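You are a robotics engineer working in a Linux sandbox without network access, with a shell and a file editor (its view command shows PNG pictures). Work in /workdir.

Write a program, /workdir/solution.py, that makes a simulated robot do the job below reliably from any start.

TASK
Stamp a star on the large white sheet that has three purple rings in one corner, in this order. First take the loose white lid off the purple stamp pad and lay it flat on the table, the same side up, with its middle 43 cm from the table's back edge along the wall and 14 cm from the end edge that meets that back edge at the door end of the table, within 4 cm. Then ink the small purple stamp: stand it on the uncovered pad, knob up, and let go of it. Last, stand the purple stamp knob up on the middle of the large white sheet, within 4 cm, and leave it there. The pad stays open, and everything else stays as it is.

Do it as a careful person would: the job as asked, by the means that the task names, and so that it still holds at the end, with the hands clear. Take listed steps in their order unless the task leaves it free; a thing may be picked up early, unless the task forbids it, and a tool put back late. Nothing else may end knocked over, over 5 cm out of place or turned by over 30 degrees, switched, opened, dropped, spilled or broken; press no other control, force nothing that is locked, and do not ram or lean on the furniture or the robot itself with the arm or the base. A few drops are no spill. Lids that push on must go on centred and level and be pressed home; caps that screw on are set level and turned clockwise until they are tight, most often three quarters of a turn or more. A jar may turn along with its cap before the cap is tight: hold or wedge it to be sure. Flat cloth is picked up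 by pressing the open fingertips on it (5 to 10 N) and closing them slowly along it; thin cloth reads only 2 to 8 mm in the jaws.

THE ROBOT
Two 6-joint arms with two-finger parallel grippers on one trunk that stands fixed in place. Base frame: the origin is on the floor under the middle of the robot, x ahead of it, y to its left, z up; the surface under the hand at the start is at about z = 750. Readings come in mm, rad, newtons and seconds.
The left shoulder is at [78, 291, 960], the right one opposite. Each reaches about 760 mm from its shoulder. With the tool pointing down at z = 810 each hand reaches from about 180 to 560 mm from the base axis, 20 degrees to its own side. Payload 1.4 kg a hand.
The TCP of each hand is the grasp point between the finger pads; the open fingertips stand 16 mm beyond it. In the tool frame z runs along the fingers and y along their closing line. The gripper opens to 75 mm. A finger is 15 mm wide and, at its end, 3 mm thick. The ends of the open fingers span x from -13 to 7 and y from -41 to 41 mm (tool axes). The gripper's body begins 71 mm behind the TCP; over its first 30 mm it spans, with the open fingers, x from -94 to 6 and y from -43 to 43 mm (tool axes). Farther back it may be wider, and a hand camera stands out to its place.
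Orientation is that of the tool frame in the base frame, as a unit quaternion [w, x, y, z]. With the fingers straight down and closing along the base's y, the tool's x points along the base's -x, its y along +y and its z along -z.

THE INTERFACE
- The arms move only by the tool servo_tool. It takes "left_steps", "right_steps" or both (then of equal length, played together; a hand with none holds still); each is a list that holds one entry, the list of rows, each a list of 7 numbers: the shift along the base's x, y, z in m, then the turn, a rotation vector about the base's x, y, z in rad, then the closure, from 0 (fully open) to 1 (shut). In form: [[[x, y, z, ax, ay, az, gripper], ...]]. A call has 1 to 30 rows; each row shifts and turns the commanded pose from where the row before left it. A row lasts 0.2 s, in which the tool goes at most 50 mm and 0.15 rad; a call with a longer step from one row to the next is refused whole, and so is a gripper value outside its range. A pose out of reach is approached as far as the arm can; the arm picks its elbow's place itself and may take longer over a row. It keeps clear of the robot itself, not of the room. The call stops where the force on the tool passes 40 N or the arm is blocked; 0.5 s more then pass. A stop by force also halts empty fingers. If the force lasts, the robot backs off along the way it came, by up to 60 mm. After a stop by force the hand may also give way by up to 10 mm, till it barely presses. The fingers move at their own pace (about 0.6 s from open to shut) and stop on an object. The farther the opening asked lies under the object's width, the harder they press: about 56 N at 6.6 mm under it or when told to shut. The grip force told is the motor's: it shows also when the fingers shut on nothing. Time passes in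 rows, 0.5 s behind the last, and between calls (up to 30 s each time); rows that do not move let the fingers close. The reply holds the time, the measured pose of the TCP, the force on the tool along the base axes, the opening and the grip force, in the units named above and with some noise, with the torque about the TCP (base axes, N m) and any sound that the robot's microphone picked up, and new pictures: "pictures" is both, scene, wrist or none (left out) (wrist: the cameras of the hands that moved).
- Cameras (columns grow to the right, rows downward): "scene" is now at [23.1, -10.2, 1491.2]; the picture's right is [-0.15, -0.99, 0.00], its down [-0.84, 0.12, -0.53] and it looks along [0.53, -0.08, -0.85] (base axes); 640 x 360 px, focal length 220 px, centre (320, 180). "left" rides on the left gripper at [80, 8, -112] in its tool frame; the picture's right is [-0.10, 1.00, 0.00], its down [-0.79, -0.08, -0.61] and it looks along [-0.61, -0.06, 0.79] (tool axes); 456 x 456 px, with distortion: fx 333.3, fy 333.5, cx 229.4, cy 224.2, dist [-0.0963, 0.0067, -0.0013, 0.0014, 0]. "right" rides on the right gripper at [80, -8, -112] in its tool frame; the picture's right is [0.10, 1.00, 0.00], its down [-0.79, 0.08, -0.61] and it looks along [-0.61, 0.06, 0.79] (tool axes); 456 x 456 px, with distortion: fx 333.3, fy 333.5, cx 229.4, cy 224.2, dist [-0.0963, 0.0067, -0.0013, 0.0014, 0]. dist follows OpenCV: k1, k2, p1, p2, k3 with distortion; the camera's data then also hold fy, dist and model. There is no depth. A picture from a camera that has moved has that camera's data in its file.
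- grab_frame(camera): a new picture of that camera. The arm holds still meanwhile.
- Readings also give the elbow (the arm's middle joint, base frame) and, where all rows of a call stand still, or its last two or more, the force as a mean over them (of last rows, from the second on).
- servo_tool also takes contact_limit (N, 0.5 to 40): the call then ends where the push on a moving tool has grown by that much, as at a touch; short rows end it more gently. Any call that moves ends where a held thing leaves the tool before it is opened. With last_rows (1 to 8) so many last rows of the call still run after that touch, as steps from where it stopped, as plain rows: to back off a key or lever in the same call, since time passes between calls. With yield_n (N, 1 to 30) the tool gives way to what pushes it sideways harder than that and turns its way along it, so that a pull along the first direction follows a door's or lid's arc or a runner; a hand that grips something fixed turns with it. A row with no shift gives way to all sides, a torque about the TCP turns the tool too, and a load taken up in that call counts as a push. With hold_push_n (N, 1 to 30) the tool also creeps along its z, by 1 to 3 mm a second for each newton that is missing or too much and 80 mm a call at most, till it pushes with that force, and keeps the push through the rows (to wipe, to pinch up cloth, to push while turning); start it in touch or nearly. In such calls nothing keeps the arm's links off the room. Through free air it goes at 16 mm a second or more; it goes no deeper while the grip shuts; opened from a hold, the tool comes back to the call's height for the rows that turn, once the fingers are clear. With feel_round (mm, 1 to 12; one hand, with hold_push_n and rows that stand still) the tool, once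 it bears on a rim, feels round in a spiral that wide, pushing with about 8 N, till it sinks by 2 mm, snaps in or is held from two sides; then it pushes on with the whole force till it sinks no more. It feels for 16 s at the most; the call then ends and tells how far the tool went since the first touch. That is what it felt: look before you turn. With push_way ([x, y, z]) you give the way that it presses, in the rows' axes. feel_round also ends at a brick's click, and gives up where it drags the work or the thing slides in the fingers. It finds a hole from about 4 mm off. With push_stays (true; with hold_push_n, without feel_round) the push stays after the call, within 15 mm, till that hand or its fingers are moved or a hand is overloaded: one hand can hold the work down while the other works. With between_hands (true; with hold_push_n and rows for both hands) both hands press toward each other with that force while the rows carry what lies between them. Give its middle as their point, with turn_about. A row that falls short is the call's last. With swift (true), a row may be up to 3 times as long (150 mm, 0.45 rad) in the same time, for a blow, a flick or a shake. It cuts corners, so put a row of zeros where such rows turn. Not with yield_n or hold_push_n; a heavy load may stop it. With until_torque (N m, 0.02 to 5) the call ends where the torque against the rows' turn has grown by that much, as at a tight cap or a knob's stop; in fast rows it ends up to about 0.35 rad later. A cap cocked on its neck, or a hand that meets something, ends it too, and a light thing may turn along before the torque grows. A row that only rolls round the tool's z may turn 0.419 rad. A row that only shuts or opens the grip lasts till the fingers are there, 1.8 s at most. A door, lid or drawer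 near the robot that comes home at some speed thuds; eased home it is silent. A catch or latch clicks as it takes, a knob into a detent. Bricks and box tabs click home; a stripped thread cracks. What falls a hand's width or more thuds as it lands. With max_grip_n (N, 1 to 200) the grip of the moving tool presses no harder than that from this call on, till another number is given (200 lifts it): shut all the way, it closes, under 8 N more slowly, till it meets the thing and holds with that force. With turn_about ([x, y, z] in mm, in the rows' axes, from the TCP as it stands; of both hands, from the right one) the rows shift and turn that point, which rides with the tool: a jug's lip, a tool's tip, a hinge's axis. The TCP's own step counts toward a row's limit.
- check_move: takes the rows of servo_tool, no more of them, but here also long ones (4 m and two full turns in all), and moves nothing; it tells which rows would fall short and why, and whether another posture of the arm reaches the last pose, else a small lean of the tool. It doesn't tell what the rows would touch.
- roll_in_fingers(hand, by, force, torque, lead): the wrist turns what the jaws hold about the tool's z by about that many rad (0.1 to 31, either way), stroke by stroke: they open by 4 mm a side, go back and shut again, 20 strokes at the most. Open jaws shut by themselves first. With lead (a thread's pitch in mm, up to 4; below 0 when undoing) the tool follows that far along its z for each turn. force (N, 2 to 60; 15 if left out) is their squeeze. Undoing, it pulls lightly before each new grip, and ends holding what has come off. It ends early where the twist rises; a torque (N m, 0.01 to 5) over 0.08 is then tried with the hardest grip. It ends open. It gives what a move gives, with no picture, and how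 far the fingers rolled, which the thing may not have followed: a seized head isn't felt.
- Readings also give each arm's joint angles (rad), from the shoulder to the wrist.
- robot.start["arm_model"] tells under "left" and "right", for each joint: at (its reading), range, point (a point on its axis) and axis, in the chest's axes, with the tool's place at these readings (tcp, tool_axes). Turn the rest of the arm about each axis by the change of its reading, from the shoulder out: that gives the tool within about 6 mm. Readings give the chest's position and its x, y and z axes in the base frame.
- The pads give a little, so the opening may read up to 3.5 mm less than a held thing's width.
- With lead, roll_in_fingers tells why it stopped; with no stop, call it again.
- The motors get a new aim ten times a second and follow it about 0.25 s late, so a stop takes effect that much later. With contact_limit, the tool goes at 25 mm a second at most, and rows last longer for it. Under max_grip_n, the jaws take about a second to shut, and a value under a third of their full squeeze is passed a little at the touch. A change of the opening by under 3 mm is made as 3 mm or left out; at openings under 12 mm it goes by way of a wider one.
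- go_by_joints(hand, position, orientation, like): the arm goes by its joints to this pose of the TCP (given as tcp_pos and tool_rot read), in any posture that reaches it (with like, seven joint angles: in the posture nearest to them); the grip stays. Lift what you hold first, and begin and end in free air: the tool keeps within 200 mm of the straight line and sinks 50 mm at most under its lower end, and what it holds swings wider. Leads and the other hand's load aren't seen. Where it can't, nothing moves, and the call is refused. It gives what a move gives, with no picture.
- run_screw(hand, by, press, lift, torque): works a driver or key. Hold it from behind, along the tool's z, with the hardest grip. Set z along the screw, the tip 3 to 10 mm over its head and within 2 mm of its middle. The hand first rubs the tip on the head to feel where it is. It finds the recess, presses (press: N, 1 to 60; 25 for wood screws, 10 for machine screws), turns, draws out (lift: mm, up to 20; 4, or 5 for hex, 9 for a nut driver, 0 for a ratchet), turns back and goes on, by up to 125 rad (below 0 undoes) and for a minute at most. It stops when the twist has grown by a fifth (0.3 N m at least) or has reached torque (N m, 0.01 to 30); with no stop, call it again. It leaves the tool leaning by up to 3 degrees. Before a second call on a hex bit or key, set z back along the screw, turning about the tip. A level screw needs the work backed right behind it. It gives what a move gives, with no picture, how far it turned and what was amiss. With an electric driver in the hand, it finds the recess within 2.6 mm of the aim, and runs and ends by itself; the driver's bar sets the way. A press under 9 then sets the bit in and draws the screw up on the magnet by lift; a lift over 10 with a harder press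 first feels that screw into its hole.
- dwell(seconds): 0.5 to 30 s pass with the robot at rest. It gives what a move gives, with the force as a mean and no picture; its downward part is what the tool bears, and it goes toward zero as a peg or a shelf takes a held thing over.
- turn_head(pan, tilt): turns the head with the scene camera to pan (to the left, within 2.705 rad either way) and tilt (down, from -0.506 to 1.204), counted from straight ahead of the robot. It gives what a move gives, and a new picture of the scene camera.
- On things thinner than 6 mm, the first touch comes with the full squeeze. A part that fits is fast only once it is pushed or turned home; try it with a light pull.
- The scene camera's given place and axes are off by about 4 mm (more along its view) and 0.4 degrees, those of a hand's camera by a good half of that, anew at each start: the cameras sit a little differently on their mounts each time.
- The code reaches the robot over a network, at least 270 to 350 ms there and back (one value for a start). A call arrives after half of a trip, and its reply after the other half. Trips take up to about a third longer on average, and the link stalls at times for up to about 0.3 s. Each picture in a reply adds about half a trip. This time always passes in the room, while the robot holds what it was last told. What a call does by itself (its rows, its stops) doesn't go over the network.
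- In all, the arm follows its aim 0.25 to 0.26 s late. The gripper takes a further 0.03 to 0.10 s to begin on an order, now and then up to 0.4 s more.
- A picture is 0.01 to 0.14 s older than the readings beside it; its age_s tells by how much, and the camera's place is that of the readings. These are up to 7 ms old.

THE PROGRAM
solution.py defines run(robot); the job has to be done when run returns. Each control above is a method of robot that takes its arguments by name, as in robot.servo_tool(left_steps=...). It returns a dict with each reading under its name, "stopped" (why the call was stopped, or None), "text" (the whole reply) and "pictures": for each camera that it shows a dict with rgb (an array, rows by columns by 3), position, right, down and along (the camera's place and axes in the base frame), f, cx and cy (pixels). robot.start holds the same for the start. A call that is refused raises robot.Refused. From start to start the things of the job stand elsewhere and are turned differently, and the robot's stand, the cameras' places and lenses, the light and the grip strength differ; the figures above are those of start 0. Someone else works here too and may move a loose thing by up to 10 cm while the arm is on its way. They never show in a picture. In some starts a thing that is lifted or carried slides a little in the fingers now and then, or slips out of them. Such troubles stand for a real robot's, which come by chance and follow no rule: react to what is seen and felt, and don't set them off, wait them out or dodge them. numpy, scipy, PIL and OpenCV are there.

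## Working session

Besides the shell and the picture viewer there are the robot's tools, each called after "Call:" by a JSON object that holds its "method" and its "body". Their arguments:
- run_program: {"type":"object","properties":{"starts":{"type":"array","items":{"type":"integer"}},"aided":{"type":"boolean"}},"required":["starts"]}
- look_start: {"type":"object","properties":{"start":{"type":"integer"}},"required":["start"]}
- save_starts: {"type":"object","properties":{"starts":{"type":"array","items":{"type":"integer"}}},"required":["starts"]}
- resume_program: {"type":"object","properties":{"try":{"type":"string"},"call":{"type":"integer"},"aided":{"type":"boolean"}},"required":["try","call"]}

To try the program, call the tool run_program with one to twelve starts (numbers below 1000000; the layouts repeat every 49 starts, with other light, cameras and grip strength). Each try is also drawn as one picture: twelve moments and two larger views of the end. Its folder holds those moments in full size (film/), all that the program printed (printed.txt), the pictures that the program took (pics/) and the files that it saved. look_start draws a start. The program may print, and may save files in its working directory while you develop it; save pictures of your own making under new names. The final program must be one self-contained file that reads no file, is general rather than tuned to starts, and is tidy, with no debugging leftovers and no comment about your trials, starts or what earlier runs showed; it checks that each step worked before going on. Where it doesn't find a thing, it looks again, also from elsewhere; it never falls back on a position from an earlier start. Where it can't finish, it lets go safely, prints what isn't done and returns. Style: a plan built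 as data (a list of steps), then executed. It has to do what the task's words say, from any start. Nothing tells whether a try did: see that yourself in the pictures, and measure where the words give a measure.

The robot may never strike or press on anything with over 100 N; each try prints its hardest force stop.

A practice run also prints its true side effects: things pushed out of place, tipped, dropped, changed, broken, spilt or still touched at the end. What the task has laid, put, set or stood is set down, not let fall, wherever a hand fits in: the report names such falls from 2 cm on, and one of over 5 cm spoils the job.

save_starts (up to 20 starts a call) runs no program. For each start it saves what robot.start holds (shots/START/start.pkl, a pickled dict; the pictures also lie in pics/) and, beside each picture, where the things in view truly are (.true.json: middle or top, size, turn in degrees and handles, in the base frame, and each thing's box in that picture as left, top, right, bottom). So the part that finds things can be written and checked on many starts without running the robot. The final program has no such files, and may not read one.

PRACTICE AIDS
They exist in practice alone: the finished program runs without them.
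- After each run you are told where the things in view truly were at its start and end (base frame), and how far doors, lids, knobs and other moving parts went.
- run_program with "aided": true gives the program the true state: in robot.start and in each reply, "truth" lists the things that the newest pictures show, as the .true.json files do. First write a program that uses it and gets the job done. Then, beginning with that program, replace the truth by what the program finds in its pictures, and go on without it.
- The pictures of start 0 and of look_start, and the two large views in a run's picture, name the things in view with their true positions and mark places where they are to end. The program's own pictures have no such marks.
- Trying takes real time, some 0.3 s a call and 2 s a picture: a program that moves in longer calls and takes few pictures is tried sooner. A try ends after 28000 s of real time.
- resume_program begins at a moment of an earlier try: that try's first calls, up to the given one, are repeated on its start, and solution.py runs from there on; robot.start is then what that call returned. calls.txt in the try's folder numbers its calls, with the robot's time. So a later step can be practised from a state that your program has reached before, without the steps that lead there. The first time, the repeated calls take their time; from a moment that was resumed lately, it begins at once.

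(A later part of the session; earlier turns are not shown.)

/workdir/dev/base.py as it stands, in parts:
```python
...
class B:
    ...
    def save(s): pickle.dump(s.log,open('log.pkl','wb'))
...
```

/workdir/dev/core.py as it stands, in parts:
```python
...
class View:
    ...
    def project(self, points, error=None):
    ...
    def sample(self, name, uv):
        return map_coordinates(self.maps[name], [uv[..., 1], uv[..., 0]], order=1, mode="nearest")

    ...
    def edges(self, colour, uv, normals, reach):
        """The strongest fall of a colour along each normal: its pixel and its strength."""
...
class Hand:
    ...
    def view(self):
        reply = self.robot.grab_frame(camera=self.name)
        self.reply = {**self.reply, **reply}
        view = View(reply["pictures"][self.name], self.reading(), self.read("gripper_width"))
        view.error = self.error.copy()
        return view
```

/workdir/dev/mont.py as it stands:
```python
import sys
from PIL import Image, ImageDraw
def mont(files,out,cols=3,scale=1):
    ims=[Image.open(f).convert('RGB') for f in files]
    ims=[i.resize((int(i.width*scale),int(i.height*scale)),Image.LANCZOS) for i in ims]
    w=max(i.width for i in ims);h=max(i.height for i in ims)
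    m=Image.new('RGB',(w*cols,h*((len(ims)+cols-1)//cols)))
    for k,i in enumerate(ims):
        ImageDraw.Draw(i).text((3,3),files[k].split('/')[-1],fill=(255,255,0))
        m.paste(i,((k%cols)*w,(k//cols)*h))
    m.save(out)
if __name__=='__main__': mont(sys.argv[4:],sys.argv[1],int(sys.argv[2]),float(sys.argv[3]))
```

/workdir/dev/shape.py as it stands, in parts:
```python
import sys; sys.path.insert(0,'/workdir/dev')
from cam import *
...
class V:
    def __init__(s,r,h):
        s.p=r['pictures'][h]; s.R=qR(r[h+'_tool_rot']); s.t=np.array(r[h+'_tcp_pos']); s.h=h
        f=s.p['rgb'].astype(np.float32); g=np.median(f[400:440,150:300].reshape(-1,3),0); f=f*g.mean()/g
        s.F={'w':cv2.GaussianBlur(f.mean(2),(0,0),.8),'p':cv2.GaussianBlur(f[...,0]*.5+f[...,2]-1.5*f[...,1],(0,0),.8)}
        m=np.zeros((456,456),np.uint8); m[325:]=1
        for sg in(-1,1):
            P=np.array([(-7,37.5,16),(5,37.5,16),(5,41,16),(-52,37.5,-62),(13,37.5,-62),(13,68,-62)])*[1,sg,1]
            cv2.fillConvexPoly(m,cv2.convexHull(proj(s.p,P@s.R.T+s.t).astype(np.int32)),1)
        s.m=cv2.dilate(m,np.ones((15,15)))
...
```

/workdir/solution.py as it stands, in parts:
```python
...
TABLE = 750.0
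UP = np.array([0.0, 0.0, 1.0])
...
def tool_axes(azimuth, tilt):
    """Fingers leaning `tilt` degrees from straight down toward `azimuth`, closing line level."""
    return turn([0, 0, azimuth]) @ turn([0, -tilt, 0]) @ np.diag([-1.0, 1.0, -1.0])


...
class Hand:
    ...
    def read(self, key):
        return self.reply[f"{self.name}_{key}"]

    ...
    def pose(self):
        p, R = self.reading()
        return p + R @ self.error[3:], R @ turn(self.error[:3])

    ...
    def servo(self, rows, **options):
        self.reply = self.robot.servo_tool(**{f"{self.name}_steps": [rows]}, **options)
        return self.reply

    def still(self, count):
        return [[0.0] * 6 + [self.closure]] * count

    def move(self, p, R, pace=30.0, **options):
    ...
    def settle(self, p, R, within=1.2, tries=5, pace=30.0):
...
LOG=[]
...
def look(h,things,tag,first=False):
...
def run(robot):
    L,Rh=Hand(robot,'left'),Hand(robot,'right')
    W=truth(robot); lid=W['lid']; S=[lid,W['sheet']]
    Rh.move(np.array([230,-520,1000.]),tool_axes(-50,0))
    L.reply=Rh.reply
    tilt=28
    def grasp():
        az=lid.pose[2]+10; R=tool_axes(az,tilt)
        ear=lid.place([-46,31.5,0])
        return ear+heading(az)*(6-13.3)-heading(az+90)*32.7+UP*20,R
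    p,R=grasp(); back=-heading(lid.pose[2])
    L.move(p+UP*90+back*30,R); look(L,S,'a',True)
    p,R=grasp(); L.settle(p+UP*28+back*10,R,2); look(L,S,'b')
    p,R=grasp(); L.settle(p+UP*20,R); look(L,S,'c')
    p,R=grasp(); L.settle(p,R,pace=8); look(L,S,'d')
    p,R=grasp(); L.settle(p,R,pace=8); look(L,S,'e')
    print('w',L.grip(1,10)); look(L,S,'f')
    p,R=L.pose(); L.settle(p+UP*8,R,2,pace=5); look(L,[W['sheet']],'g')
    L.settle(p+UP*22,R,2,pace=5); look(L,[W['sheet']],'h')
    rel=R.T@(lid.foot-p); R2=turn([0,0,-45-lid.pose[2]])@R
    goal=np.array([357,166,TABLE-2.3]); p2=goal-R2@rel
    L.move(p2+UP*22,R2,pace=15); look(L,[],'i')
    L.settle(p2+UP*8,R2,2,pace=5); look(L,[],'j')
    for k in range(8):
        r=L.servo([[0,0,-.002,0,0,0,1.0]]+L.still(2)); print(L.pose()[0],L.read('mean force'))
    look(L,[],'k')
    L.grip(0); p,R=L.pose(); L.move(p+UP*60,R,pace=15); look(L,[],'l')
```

View /tmp/a.png

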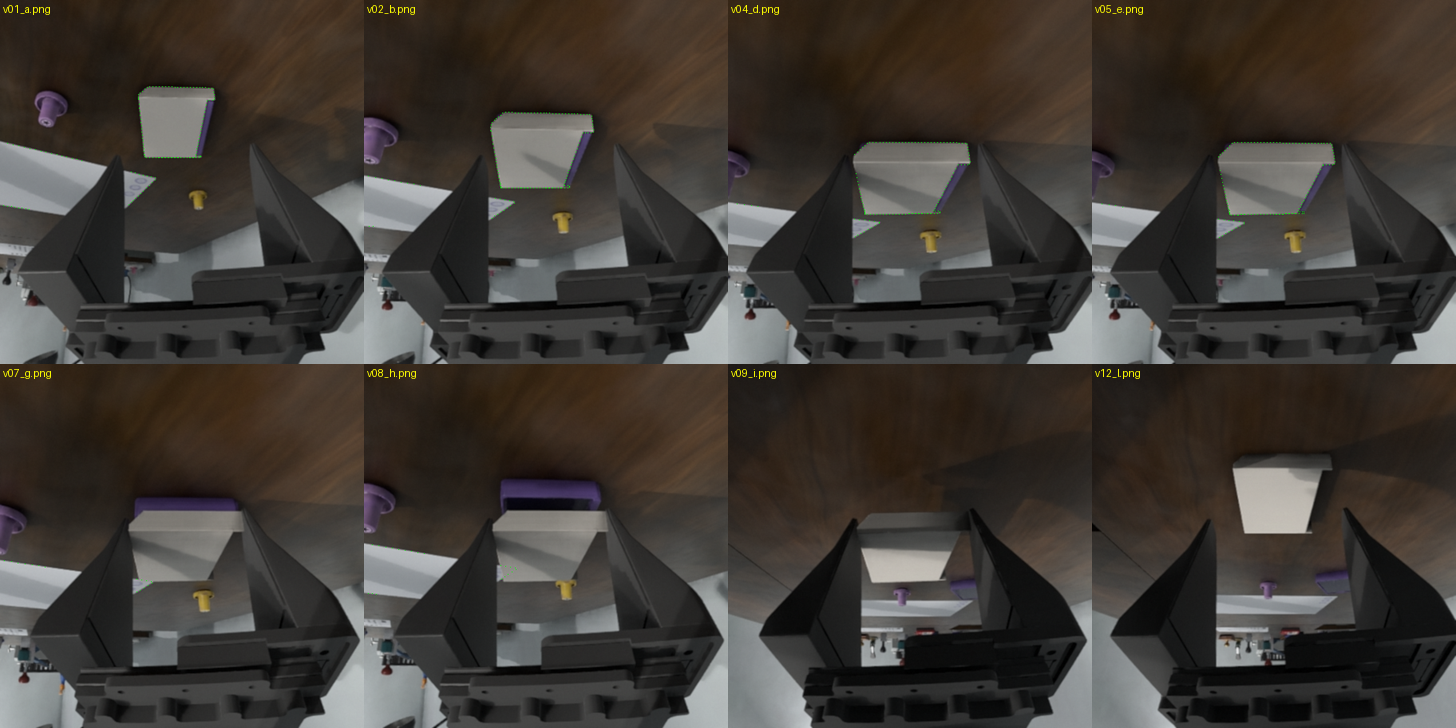

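```bash
cd /workdir; python3 - <<'E'
s=open('solution.py').read()
s=s.replace("    tilt=28\n","    tilt=26\n").replace("goal=np.array([357,166,TABLE-2.3])","goal=np.array([392,202,TABLE-2.3])").replace("range(8):\n        r=L.servo","range(5):\n        r=L.servo")
s=s.replace("look(L,S,'e')","").replace("look(L,S,'f')","").replace("look(L,[W['sheet']],'g')","").replace("look(L,[],'j')","").replace("look(L,[],'i')","").replace("look(L,[],'k')","")
s+='''    L.move(np.array([230,520,1000.]),tool_axes(50,0)); Rh.reply=L.reply
    LOG.append(('head','scene',robot.turn_head(pan=0.1,tilt=0.95),None,None))
    H=Rh; st=W['stamp']; pad=W['pad']; sh=W['sheet']
    H.move(np.array([400,-200,930.]),tool_axes(23,30)); look(H,[sh,st],'m',True)
    R=tool_axes(23,60); p=np.array([540,-70,800.])
    H.move(p+UP*40,R); H.settle(p,R,2); look(H,[sh,st,pad],'n')
    H.settle(p-UP*15,R,2,pace=5); look(H,[sh,st,pad],'o')
    for k in range(14):
        r=H.servo([[0,0,-.002,0,0,0,0.0]]+H.still(2)); p,R=H.pose(); print('down',p,'cam',p+R@[79,-8,-112],H.read('mean force'),H.read('ft_torque'))
        if H.read('mean force')[2]>9: break
    look(H,[sh,st,pad],'p')
    H.move(p+UP*70,R); look(H,[sh,st,pad],'q')
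'''
open('solution.py','w').write(s)
E
```

```text
(no output)
```

Call:
{"method": "run_program", "body": {"starts": [1], "aided": true}}

```text
start 1: the program ran to its end; ended at 116 s after 67 calls; force stops 0; side effects: none; picture: runs/007_start1/film.png
truly, at the start (base frame, mm): stamp pad lid middle [638.0, 119.0, 758.0], turned -19.0 degrees; door end table area top [392.0, 202.0, 750.0], turned -45.0 degrees; star stamp middle [602.0, 35.0, 763.0], turned 164.0 degrees; stamp pad middle [638.0, 120.0, 757.0], turned -19.0 degrees; stamped sheet middle [716.0, -119.0, 750.0], its own corners [[537.0, -149.0, 750.0], [684.0, -298.0, 750.0], [895.0, -89.0, 750.0], [748.0, 60.0, 750.0]], 100% lying open
truly, at the end (base frame, mm): stamp pad lid middle [395.0, 196.0, 756.0], turned -45.0 degrees; door end table area top [392.0, 202.0, 750.0], turned -45.0 degrees; star stamp middle [602.0, 35.0, 763.0], turned 164.0 degrees; stamp pad middle [638.0, 120.0, 757.0], turned -18.0 degrees; stamped sheet middle [716.0, -119.0, 750.0], its own corners [[537.0, -149.0, 750.0], [684.0, -298.0, 750.0], [895.0, -89.0, 750.0], [748.0, 60.0, 750.0]], 100% lying open; sun stamp middle [813.0, 106.0, 763.0], turned -45.0 degrees
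.2 -0.7] [ 0.1  0.1 -0.2] F [0.47, -0.24, -0.24] None
o err [-2.5 -0.2  4.1  4.9 -7.2 -4.6] [('sheet', array([ 716. , -119. ,   44.8])), ('stamp', array([611.9,  42. ,   0. ])), ('pad', array([645.8, 130.5, -16.7]))] {'sheet': (115, 0.9565217391304348), 'stamp': (29, 0.7241379310344828), 'pad': (47, 0.8936170212765957)} pose [540.7 -73.6 783.3]
     truth [('stamp pad lid', [395.0, 196.0, 756.0], -45.0, 0, [750.0, 763.0]), ('star stamp', [602.0, 35.0, 763.0], 164.0, 0, [750.0, 777.0]), ('stamp pad', [638.0, 120.0, 757.0], -18.0, 0, [750.0, 764.0])] w 75.0 0.1
down [540.8 -73.6 783.2] cam [ 418.3 -134.4  770.7] [-1.94, -1.27, 1.9] [-0.06, 0.06, 0.04]
down [541.2 -73.8 782.6] cam [ 418.9 -134.9  769.8] [-3.32, -2.06, 2.9] [-0.04, 0.04, 0.03]
down [541.  -74.1 780.3] cam [ 418.5 -134.8  767.8] [-2.87, -1.77, 2.93] [0.02, 0.05, 0.0]
down [540.5 -74.2 777.2] cam [ 417.9 -134.9  765.1] [-3.27, -1.44, 3.16] [-0.03, 0.03, 0.03]
down [540.7 -74.4 776. ] cam [ 418.1 -135.1  763.9] [-3.34, -1.69, 2.66] [-0.08, 0.05, -0.01]
down [540.8 -73.7 775.8] cam [ 418.4 -134.7  763.6] [-4.2, -2.88, 4.05] [-0.09, 0.24, 0.05]
down [540.8 -73.7 775.8] cam [ 418.4 -134.7  763.6] [-3.14, -2.12, 4.93] [-0.18, 0.48, 0.08]
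down [540.8 -73.7 775.6] cam [ 418.4 -134.7  763.4] [-5.24, -3.45, 8.17] [-0.26, 0.86, 0.1]
down [540.8 -73.7 775.5] cam [ 418.4 -134.7  763.3] [-5.55, -2.97, 8.67] [-0.39, 1.14, 0.06]
down [540.8 -73.7 775.4] cam [ 418.4 -134.7  763.2] [-6.55, -3.65, 9.76] [-0.45, 1.35, 0.08]
p err [-2.6 -0.3  4.   4.4 -8.7 -5. ] [('sheet', array([ 716. , -119. ,   44.8])), ('stamp', array([616.4,  44.2,   0. ])), ('pad', array([647.3, 131.1, -16.6]))] {'sheet': (117, 0.9401709401709402), 'stamp': (24, 0.7083333333333334), 'pad': (46, 1.0)} pose [541.3 -75.  776.1]
     truth [('stamp pad lid', [395.0, 196.0, 756.0], -45.0, 0, [750.0, 763.0]), ('star stamp', [602.0, 35.0, 763.0], 164.0, 0, [750.0, 777.0]), ('stamp pad', [638.0, 120.0, 757.0], -18.0, 0, [750.0, 764.0])] w 75.0 0.1
q err [-2.1  0.1  4.5  4.  -3.8 -6.7] [('sheet', array([ 716. , -119. ,   44.8])), ('stamp', array([607.2,  41.2,   0. ])), ('pad', array([642.6, 128.4, -18. ]))] {'sheet': (109, 0.9908256880733946), 'stamp': (47, 0.8085106382978723), 'pad': (52, 0.9807692307692307)} pose [536.2 -70.1 826.6]
     truth [('stamp pad lid', [395.0, 196.0, 756.0], -45.0, 0, [750.0, 763.0]), ('star stamp', [602.0, 35.0, 763.0], 164.0, 0, [750.0, 777.0]), ('stamp pad', [638.0, 120.0, 757.0], -18.0, 0, [750.0, 764.0])] w 75.0 0.0
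```

```bash
cd /workdir; R=runs/007_start1; grep -v truth $R/printed.txt | grep -v '^down' | tail -14 | cut -c1-330; python3 dev/mont.py /tmp/a.png 3 1 $R/v*_[mnopq].png $R/v*_h.png
```

```text
[357.6 235.  768.1] [0.22, -0.29, 2.49]
[358.1 235.2 766.7] [-0.88, -0.21, 4.35]
l err [-0.1 -0.8  1.4  0.8  3.6 -2.6] [] None pose [352.7 236.  817.3]
m err [-2.3 -0.9  4.9  1.8 -1.  -1.6] [('sheet', array([ 716. , -119. ,   44.8])), ('stamp', array([602.5,  33.9,  -0. ]))] {'sheet': (115, 1.0), 'stamp': (17, 1.0)} pose [ 396.7 -205.2  931.7]
    right t 87.8 off [4.3 2.6 6.8] [ 0.2 -1.   0.1] F [-0.37, -0.03, 2.97] None
    right t 89.4 off [ 0.9  0.8 -1.3] [-0.1 -0.1  0.1] F [-0.79, -0.17, 2.38] None
n err [-2.2 -0.2  4.2  3.3 -3.5 -4.6] [('sheet', array([ 716. , -119. ,   44.8])), ('stamp', array([608.6,  40.8,   0. ])), ('pad', array([643.2, 126.3, -17.5]))] {'sheet': (116, 0.9913793103448276), 'stamp': (48, 0.75), 'pad': (47, 0.8936170212765957)} pose [538.9 -72.8 799.2]
    right t 92.3 off [-1.  -1.3 -2.1] [-0.   0.2  0.1] F [-1.37, -0.88, 2.79] None
    right t 93.8 off [-1.2 -0.8 -2.1] [-0.   0.2  0.1] F [-1.67, -1.05, 0.96] None
    right t 95.5 off [-1.1 -0.7 -2.1] [-0.2  0.4 -0. ] F [-3.15, -1.78, 0.73] None
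    right t 97.1 off [ 0.   0.2 -0.7] [ 0.1  0.1 -0.2] F [0.47, -0.24, -0.24] None
o err [-2.5 -0.2  4.1  4.9 -7.2 -4.6] [('sheet', array([ 716. , -119. ,   44.8])), ('stamp', array([611.9,  42. ,   0. ])), ('pad', array([645.8, 130.5, -16.7]))] {'sheet': (115, 0.9565217391304348), 'stamp': (29, 0.7241379310344828), 'pad': (47, 0.8936170212765957)} pose [540.7 -73.6 783.3]
p err [-2.6 -0.3  4.   4.4 -8.7 -5. ] [('sheet', array([ 716. , -119. ,   44.8])), ('stamp', array([616.4,  44.2,   0. ])), ('pad', array([647.3, 131.1, -16.6]))] {'sheet': (117, 0.9401709401709402), 'stamp': (24, 0.7083333333333334), 'pad': (46, 1.0)} pose [541.3 -75.  776.1]
q err [-2.1  0.1  4.5  4.  -3.8 -6.7] [('sheet', array([ 716. , -119. ,   44.8])), ('stamp', array([607.2,  41.2,   0. ])), ('pad', array([642.6, 128.4, -18. ]))] {'sheet': (109, 0.9908256880733946), 'stamp': (47, 0.8085106382978723), 'pad': (52, 0.9807692307692307)} pose [536.2 -70.1 826.6]
```

View /tmp/a.png

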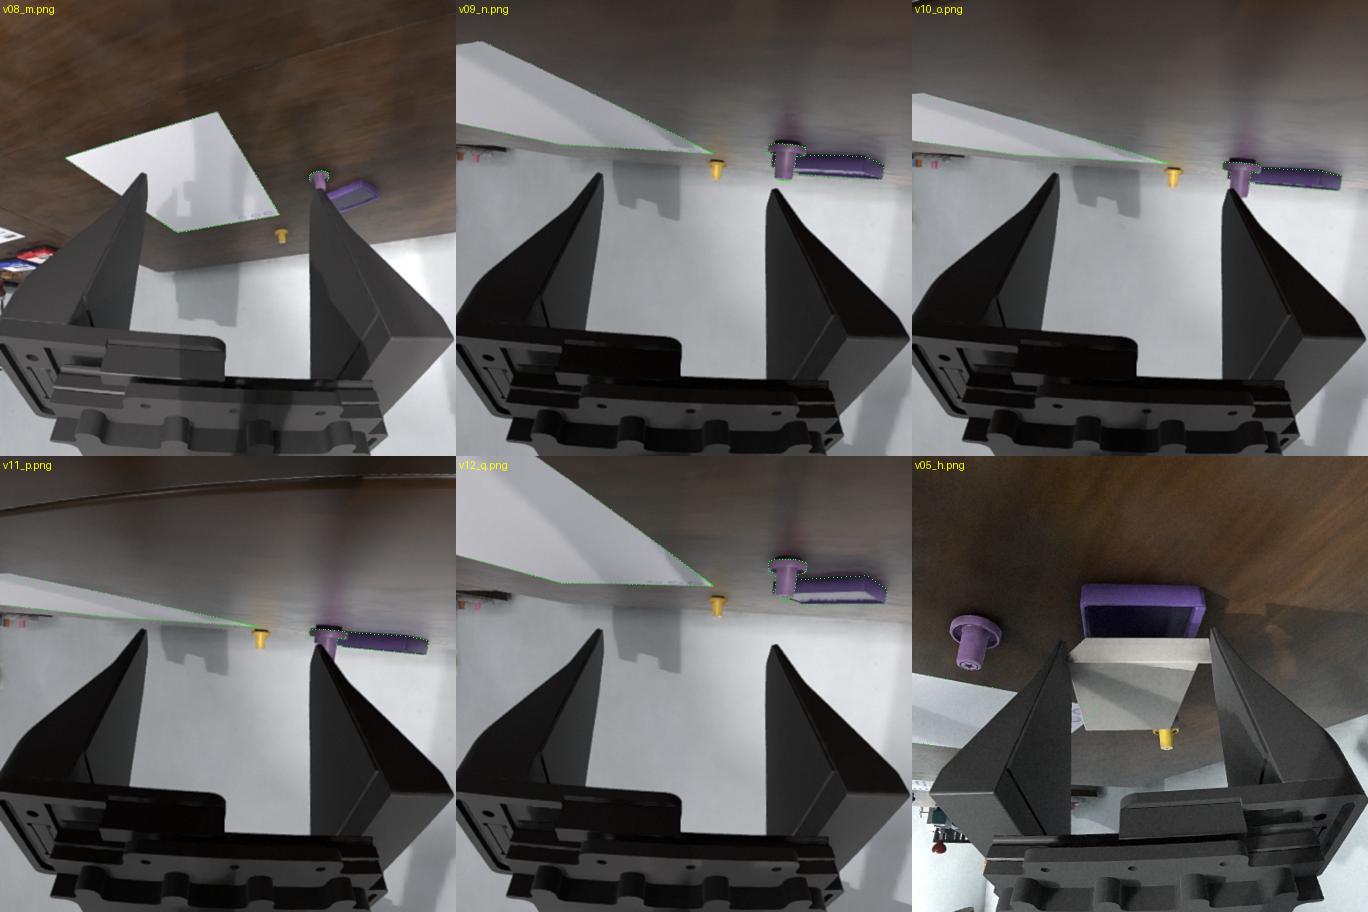

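```bash
cd /workdir; cat > dev/mount.py <<'E'
import sys; sys.path.insert(0,'/workdir/dev')
import pickle
from core import *
np.set_printoptions(precision=2,suppress=True,linewidth=200)
def qR(q): return Rotation.from_quat([q[1],q[2],q[3],q[0]]).as_matrix()
# polyline round the finger tip: inner far edge up, over the tip, down the outer near edge
def line(s): return np.array([(s[0],0,-25),(s[1],0,0),(s[2],0,s[3]),(5,s[4],s[5]),(7,s[6],0),(9.5,s[7],-25)],float)
s=np.array([-30,-15,-7,15,3,16,5.5,11.])
NS=[14,9,4,8,12]
def pts(s,w,dt=0):
    L=line(s); P=np.vstack([L[i]+((np.arange(n)+.5)/n+dt)[:,None]*(L[i+1]-L[i]) for i,n in enumerate(NS)])+[0,w/2,0]
    return np.vstack([P*[1,-1,1],P])
V=[]
def add(d,h,tag):
    R=qR(d[h+'_tool_rot']);p=np.array(d[h+'_tcp_pos'])
    v=View(d['pictures'][h],(p,R),75); v.hidden[:]=0
    grey=np.median(v.rgb[400:440,150:300].reshape(-1,3),0)
    r,g,b=cv2.split(cv2.GaussianBlur(v.rgb*(grey.mean()/grey),(0,0),1.0)); v.maps['f']=100*(b-r)/((r+g+b)/3+10); v.maps['f']=(b-r)
    v.tag=tag; v.h=h; v.m=np.zeros(6); V.append(v)
for n in range(40):
    d=pickle.load(open(f'/workdir/shots/{n}/start.pkl','rb'))
    for h in('left','right'): add(d,h,n)
for tag,r in pickle.load(open('/workdir/runs/004_start0/log.pkl','rb')):
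    for h in r['pictures']:
        if h!='scene': add(r,h,tag)
def pr(v,P,m): return v.project(P@v.pivot[1].T+v.pivot[0],m)
for it,reach in enumerate([9,6,4,3,3,2,2]):
    F=[]
    for v in V:
        uv=pr(v,pts(s,75),v.m); d=pr(v,pts(s,75,.01),v.m)-uv; N=d[:,::-1]*[1,-1]/np.linalg.norm(d,axis=1)[:,None]; N[len(N)//2:]*=-1
        if N[0,0]<0: N=-N
        e,g=v.edges('f',uv,N,reach); w=np.clip(g/3,0,1)
        f=lambda m,s,v=v,e=e,N=N,w=w:((pr(v,pts(s,75),m)-e)*N).sum(1)*w
        v.m=least_squares(lambda m:np.r_[f(m,s),m[:3]/.3,m[3:]/2.5],v.m,loss='cauchy',f_scale=max(1,reach/4)).x; F.append(f); v.q=np.mean((np.abs(f(v.m,s))<1)&(w>.5)); v.uv=pr(v,pts(s,75),v.m)
    if it>=1:
        M=np.array([v.m for v in V[:80]]); mean=M.mean(0)*[0,0,0,1,0,1]
        s=least_squares(lambda s:np.concatenate([f(v.m-mean,s) for f,v in zip(F[:80],V)]),s,loss='cauchy',max_nfev=5).x
        for v in V: v.m=v.m-mean
        print(s,mean)
for h in('left','right'):
    M=np.array([v.m for v in V[:80] if v.h==h]); print(h,'mean',M.mean(0),'sd',M.std(0),'max',np.abs(M).max(0))
print('q',np.sort([v.q for v in V[:80]])[[0,1,2,5,10,40,70]])
for v in V[:2]+V[80:]: print(v.tag,v.h,v.m,round(v.q,2))
ims=[]
for v in sorted(V[:80],key=lambda v:v.q)[:4]:
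    im=cv2.resize(np.clip(v.rgb[150:300,70:390,::-1]*1.6,0,255).astype(np.uint8),None,fx=2,fy=2)
    for u in v.uv: cv2.circle(im,(int((u[0]-70+.5)*2),int((u[1]-150+.5)*2)),0,(0,255,0))
    ims.append(im)
cv2.imwrite('/tmp/a.png',np.vstack([np.hstack(ims[:2]),np.hstack(ims[2:])]))
E
time python3 dev/mount.py
```

```text
[-30.59 -16.18  -6.94  15.31   2.36  16.29   3.74  11.16] [-0.   -0.    0.    1.11 -0.   -1.5 ]
[-30.48 -17.07  -6.7   15.56   1.7   17.31   5.38  10.79] [-0.   -0.    0.   -0.22 -0.   -1.32]
[-30.61 -17.69  -5.89  15.76   1.72  18.95   4.6   11.34] [-0.   -0.    0.    0.31 -0.   -0.21]
[-30.48 -17.69  -5.88  15.65   1.6   19.75   4.64  11.34] [-0.   -0.    0.   -0.03 -0.   -0.01]
[-30.5  -17.72  -6.09  15.38   1.5   20.31   4.63  11.3 ] [-0.   -0.   -0.    0.02 -0.    0.01]
[-30.55 -17.71  -6.25  15.19   1.46  20.53   4.63  11.26] [-0.   -0.   -0.    0.01 -0.    0.04]
left mean [-0.14 -5.27  0.12 -0.19 -0.26  0.38] sd [0.12 0.22 0.06 2.38 1.21 1.93] max [0.39 5.78 0.25 5.6  3.76 4.18]
right mean [ 0.11 -5.45 -0.13  0.19 -0.1  -0.38] sd [0.1  0.24 0.09 1.94 1.38 1.62] max [0.5  5.98 0.43 5.75 2.88 4.75]
q [0.59 0.61 0.67 0.69 0.71 0.81 0.87]
0 left [-0.07 -5.01  0.07  4.37 -0.16 -1.5 ] 0.87
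0 right [ 0.14 -5.   -0.16 -0.76  2.87  3.31] 0.77
L1 left [-0.04 -4.86  0.01  4.63 -0.18 -1.98] 0.69
L2 left [-0.1  -4.21  0.16  4.6  -0.27 -1.35] 0.6
L3 left [-0.03 -5.06  0.07  4.7  -0.12 -1.6 ] 0.84
R1 right [ 0.05 -5.99 -0.11  3.73  0.53 -3.92] 0.37
R2 right [ 0.1  -4.36 -0.11 -0.94  2.99  3.18] 0.45
R3 right [ 0.14 -5.08 -0.13  5.09 -0.15 -6.27] 0.37
R4 right [-0.02 -0.03  0.01 -2.74 -2.7   6.21] 0.02
R4 left [-0.08 -5.14  0.09  4.47 -0.13 -1.87] 0.53
real	0m20.131s
user	0m16.643s
sys	0m1.700s
```

View /tmp/a.png

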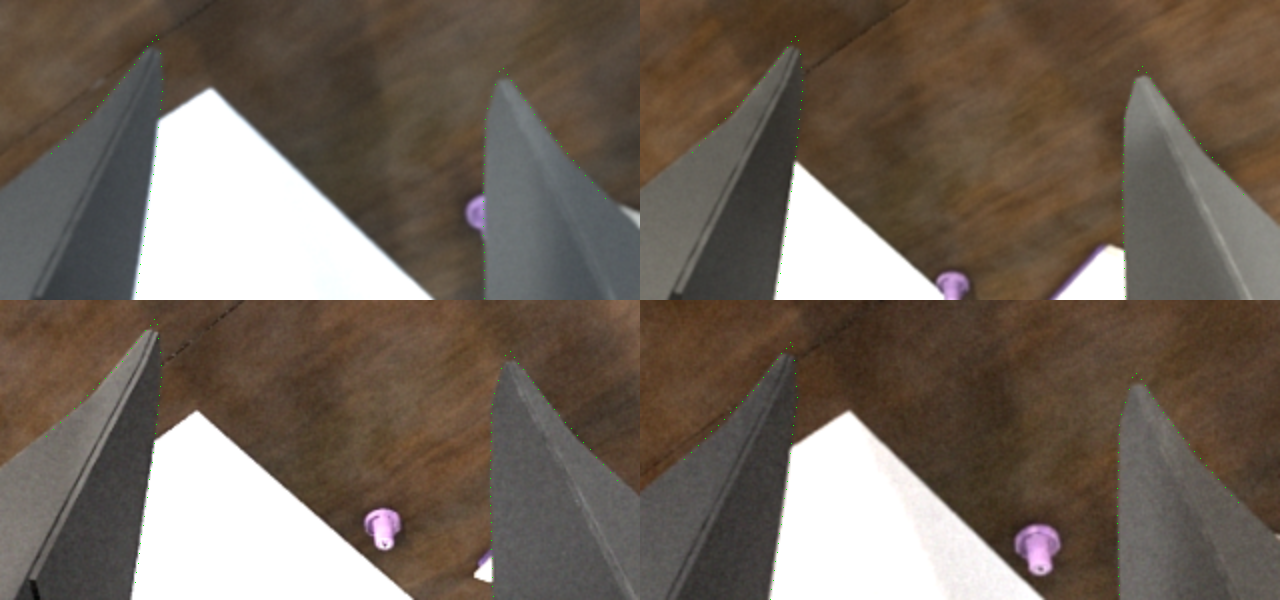

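```bash
cd /workdir; cat > dev/mount.py <<'E'
import sys; sys.path.insert(0,'/workdir/dev')
import pickle
from core import *
np.set_printoptions(precision=2,suppress=True,linewidth=200)
def qR(q): return Rotation.from_quat([q[1],q[2],q[3],q[0]]).as_matrix()
def line(s): return np.array([(s[0],0,-30),(s[1],0,-10),(s[2],0,3),(s[3],0,12),(-4,0,s[4]),(3,2.5,s[5]),(5.5,s[6],10),(7,s[7],-3),(8.5,s[8],-16),(10,s[9],-28),(11.5,s[10],-42),(13,s[11],-58)],float)
s=np.array([-33,-22,-14,-9,15.5,15.5,3.5,5.,8,13,20,29])
def pts(s,dt=0):
    L=line(s); NS=[8,6,5,2,3,3,6,6,6,8,8]
    P=np.vstack([L[i]+((np.arange(n)+.5)/n+dt)[:,None]*(L[i+1]-L[i]) for i,n in enumerate(NS)])+[0,37.5,0]
    return np.vstack([P*[1,-1,1],P])
V=[]
def add(d,h,tag):
    R=qR(d[h+'_tool_rot']);p=np.array(d[h+'_tcp_pos'])
    v=View(d['pictures'][h],(p,R),75); v.hidden[:]=0
    r,g,b=cv2.split(cv2.GaussianBlur(v.rgb,(0,0),.8)); l=(r+g+b)/3+10
    v.maps['c']=100*(b-r)/l; v.maps['l']=100*np.log(l)
    v.tag=tag; v.h=h; v.m=np.zeros(3); V.append(v)
for n in range(40):
    d=pickle.load(open(f'/workdir/shots/{n}/start.pkl','rb'))
    for h in('left','right'): add(d,h,n)
for tag,r in pickle.load(open('/workdir/runs/004_start0/log.pkl','rb')):
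    for h in r['pictures']:
        if h!='scene': add(r,h,tag)
for tag,h,r,*_ in pickle.load(open('/workdir/runs/007_start1/log.pkl','rb')):
    if h!='scene' and r[h+'_gripper_width']>74: add(r,h,'1'+tag)
def pr(v,P): return v.project(P@v.pivot[1].T+v.pivot[0])
def normals(v,s,m):
    uv=pr(v,pts(s)+m); d=pr(v,pts(s,.01)+m)-uv; N=d[:,::-1]*[1,-1]/np.linalg.norm(d,axis=1)[:,None]; N[len(N)//2:]*=-1
    return uv,(N if N[0,0]>0 else -N)
def contrast(v,uv,N,w):
    d=lambda k:v.sample(k,uv-w*N)-v.sample(k,uv+w*N)
    return np.sqrt(np.hypot(np.maximum(d('c'),0),.3*d('l')))
def grid(v,s,m,step,n,w):
    N=normals(v,s,m)[1]; a=np.arange(-n,n+1)*step
    G=m+np.stack(np.meshgrid(a,a,a),-1).reshape(-1,3)
    sc=contrast(v,pr(v,pts(s)+G[:,None]),N,w).mean(1); return G[sc.argmax()],sc.max()
for it in range(5):
    for v in V:
        if it in(0,4): v.m=grid(v,s,np.zeros(3),1,7,2.5)[0]
        v.m,v.q=grid(v,s,v.m,.3,4,1.2)
    if it==4: break
    mean=np.mean([v.m for v in V[:80]],0)*[1,0,1]
    E=[]
    for v in V[:80]:
        uv,N=normals(v,s,v.m); d=np.arange(-6,6.01,.25)/(1+it)
        c=contrast(v,uv[None]+d[:,None,None]*N,N,1.); E.append((uv+d[c.argmax(0)][:,None]*N,N)); v.m=v.m-mean
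    s=least_squares(lambda s:np.concatenate([((pr(v,pts(s)+v.m)-e)*N).sum(1) for v,(e,N) in zip(V,E)]),s,loss='cauchy',f_scale=1.5,max_nfev=8).x
    print(s,mean)
print(line(s).round(1).tolist())
for h in('left','right'):
    M=np.array([v.m for v in V[:80] if v.h==h]); print(h,'mean',M.mean(0),'sd',M.std(0),'max',np.abs(M).max(0))
print('q',np.sort([v.q for v in V[:80]])[[0,1,2,5,10,40,70]])
for v in V[:4]+V[80:]: print(v.tag,v.h,v.m,round(v.q,2))
ims=[]
for v in sorted(V[:80],key=lambda v:v.q)[:4]:
    im=cv2.resize(np.clip(v.rgb[150:350,20:440,::-1]*1.6,0,255).astype(np.uint8),None,fx=1.7,fy=1.7)
    for u in pr(v,pts(s)+v.m): cv2.circle(im,(int((u[0]-20+.5)*1.7),int((u[1]-150+.5)*1.7)),0,(0,255,0))
    ims.append(im)
cv2.imwrite('/tmp/a.png',np.vstack([np.hstack(ims[:2]),np.hstack(ims[2:])]))
E
time python3 dev/mount.py
```

```text
[-36.77 -24.9  -16.    -8.21  15.5   22.35   4.75   5.5    7.09   9.72  18.82  29.68] [-0.91  0.    2.29]
[-37.22 -24.93 -16.49  -8.31  15.78  23.8    4.64   5.35   6.75   9.57  17.03  30.23] [-0.27  0.    0.1 ]
[-37.25 -24.99 -16.46  -8.27  16.02  23.05   4.66   5.35   6.73   9.66  15.54  30.46] [-0.03  0.   -0.3 ]
[-37.23 -24.97 -16.42  -8.33  15.86  23.47   4.64   5.37   6.67   9.9   14.4   30.42] [-0.07  0.   -0.23]
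[[-37.2, 0.0, -30.0], [-25.0, 0.0, -10.0], [-16.4, 0.0, 3.0], [-8.3, 0.0, 12.0], [-4.0, 0.0, 15.9], [3.0, 2.5, 23.5], [5.5, 4.6, 10.0], [7.0, 5.4, -3.0], [8.5, 6.7, -16.0], [10.0, 9.9, -28.0], [11.5, 14.4, -42.0], [13.0, 30.4, -58.0]]
left mean [ 0.1   0.29 -0.47] sd [2.29 1.19 2.04] max [5.3 3.7 4.7]
right mean [-0.13 -0.19 -0.07] sd [1.85 1.34 1.79] max [5.4 3.  4.8]
q [3.95 4.29 4.29 4.31 4.36 4.48 4.61]
0 left [-4.3  0.   2.3] 4.45
0 right [ 0.7 -3.  -3.8] 4.49
1 left [ 2. -2. -1.] 4.55
1 right [-0.3  0.4  0. ] 4.34
L1 left [-4.7  0.3  2.4] 3.93
L2 left [-4.7  0.3  0.8] 3.52
L3 left [-4.7  0.   2.4] 4.55
R1 right [ 0.7 -3.  -4.4] 4.24
R2 right [ 0.7 -3.  -4.4] 3.91
R3 right [ 1.  -3.  -3.8] 3.73
R4 right [ 1.  -3.  -4.7] 4.71
R4 left [-4.7  0.3  1.8] 3.85
1a left [ 1.7 -1.7 -2. ] 3.82
1b left [ 1.7 -1.3 -2.4] 3.3
1c left [ 1.3 -2.  -1.2] 3.39
1d left [ 1.6 -1.7 -1.2] 2.86
1l left [ 1.  -1.7 -1.6] 4.35
1m right [-0.7  1.  -0.2] 3.72
1n right [-0.3  0.7 -1.4] 4.97
1o right [-0.7  0.7 -1.2] 5.0
1p right [-0.7  0.7 -0.9] 5.08
1q right [-0.3  0.7 -1.4] 4.91
real	1m48.430s
user	1m22.438s
sys	0m6.293s
```

View /tmp/a.png

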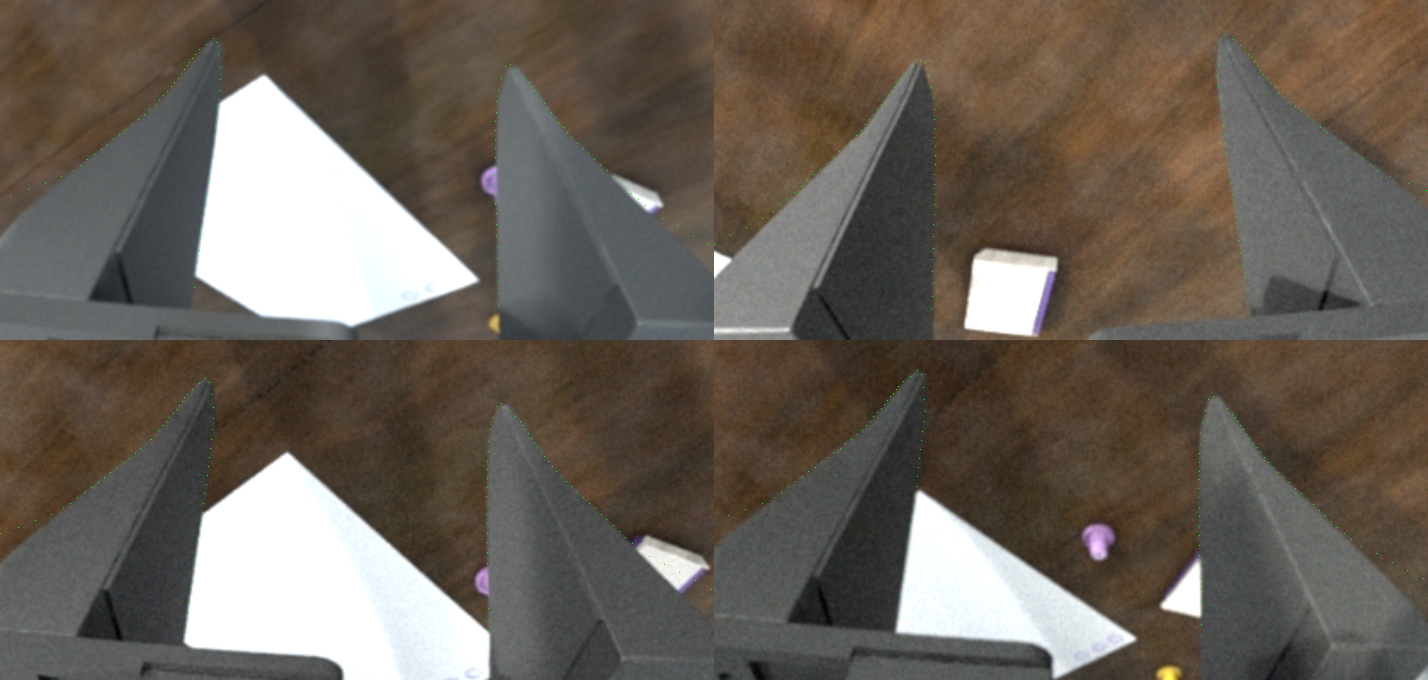

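```bash
cd /workdir; python3 - <<'E'
s=open('dev/mount.py').read()
a=s.index('def line(s)'); b=s.index('V=[]')
s=s[:a]+'''def line(s): return np.array([(s[0],0,-30),(s[1],0,-10),(s[2],0,3),(s[3],0,15),(s[4],s[5],16),(7,s[6],9),(8,s[7],-12),(10,s[8],-28),(11.5,s[9],-44)],float)
s=np.array([-37.2,-25,-16.4,-6,6.5,2.5,4.6,6,9.9,15])
def pts(s,dt=0):
    L=line(s); t=((np.arange(6)+.5)/6+dt)[:,None]
    P=np.vstack([a+t*(b-a) for a,b in zip(L,L[1:])])+[0,37.5,0]
    return np.vstack([P*[1,-1,1],P])
'''+s[b:]
s=s.replace("for v in V[:4]+V[80:]: print(v.tag,v.h,v.m,round(v.q,2))","print([(v.tag,v.h[0],v.m.round(1).tolist()) for v in V[:4]+V[80:]])")
open('dev/mount.py','w').write(s)
E
python3 dev/mount.py | tail -5
python3 -c "
from PIL import Image
import pickle,numpy as np
L=pickle.load(open('runs/007_start1/log.pkl','rb'))
d={l[0]:l[2] for l in L}
m=Image.new('RGB',(1400,800))
f=lambda a:Image.fromarray(np.clip(a*1.5,0,255).astype(np.uint8))
m.paste(f(d['h']['pictures']['left']['rgb']).crop((150,110,320,210)).resize((680,400),Image.BICUBIC),(0,0))
m.paste(f(d['q']['pictures']['right']['rgb']).crop((290,80,456,180)).resize((664,400),Image.BICUBIC),(700,0))
m.paste(f(d['m']['pictures']['right']['rgb']).crop((290,160,390,220)).resize((664,400),Image.BICUBIC),(0,400))
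m.paste(f(d['head']['pictures']['scene']['rgb']).crop((250,110,420,210)).resize((680,400),Image.BICUBIC),(700,400))
m.save('/tmp/b.png')"
```

```text
[[-37.1, 0.0, -30.0], [-24.9, 0.0, -10.0], [-16.4, 0.0, 3.0], [-5.4, 0.0, 15.0], [7.2, 0.3, 16.0], [7.0, 3.6, 9.0], [8.0, 6.0, -12.0], [10.0, 9.9, -28.0], [11.5, 14.9, -44.0]]
left mean [ 0.07  0.29 -0.34] sd [2.27 1.2  2.05] max [5.3 3.7 4.4]
right mean [-0.1  -0.21  0.  ] sd [1.82 1.32 1.75] max [5.4 3.  4.4]
q [4.31 4.64 4.65 4.72 4.75 4.87 5.01]
[(0, 'l', [-4.0, 0.3, 2.0]), (0, 'r', [0.7, -3.0, -3.8]), (1, 'l', [2.0, -2.0, -0.7]), (1, 'r', [0.0, 0.3, -0.4]), ('L1', 'l', [-4.7, 0.3, 2.7]), ('L2', 'l', [-4.7, 0.3, 1.1]), ('L3', 'l', [-4.4, 0.0, 2.1]), ('R1', 'r', [0.7, -3.0, -4.1]), ('R2', 'r', [0.7, -3.0, -4.1]), ('R3', 'r', [1.0, -3.0, -4.3]), ('R4', 'r', [1.0, -3.3, -4.4]), ('R4', 'l', [-4.4, 0.3, 1.8]), ('1a', 'l', [1.7, -1.7, -2.0]), ('1b', 'l', [1.3, -1.7, -1.2]), ('1c', 'l', [1.3, -2.0, -0.6]), ('1d', 'l', [1.6, -1.7, -0.7]), ('1l', 'l', [1.0, -1.7, -1.3]), ('1m', 'r', [-0.3, 1.0, -1.1]), ('1n', 'r', [-0.3, 0.7, -1.1]), ('1o', 'r', [-0.7, 0.7, -0.9]), ('1p', 'r', [-0.6, 0.7, -0.8]), ('1q', 'r', [-0.3, 0.7, -1.1])]
```

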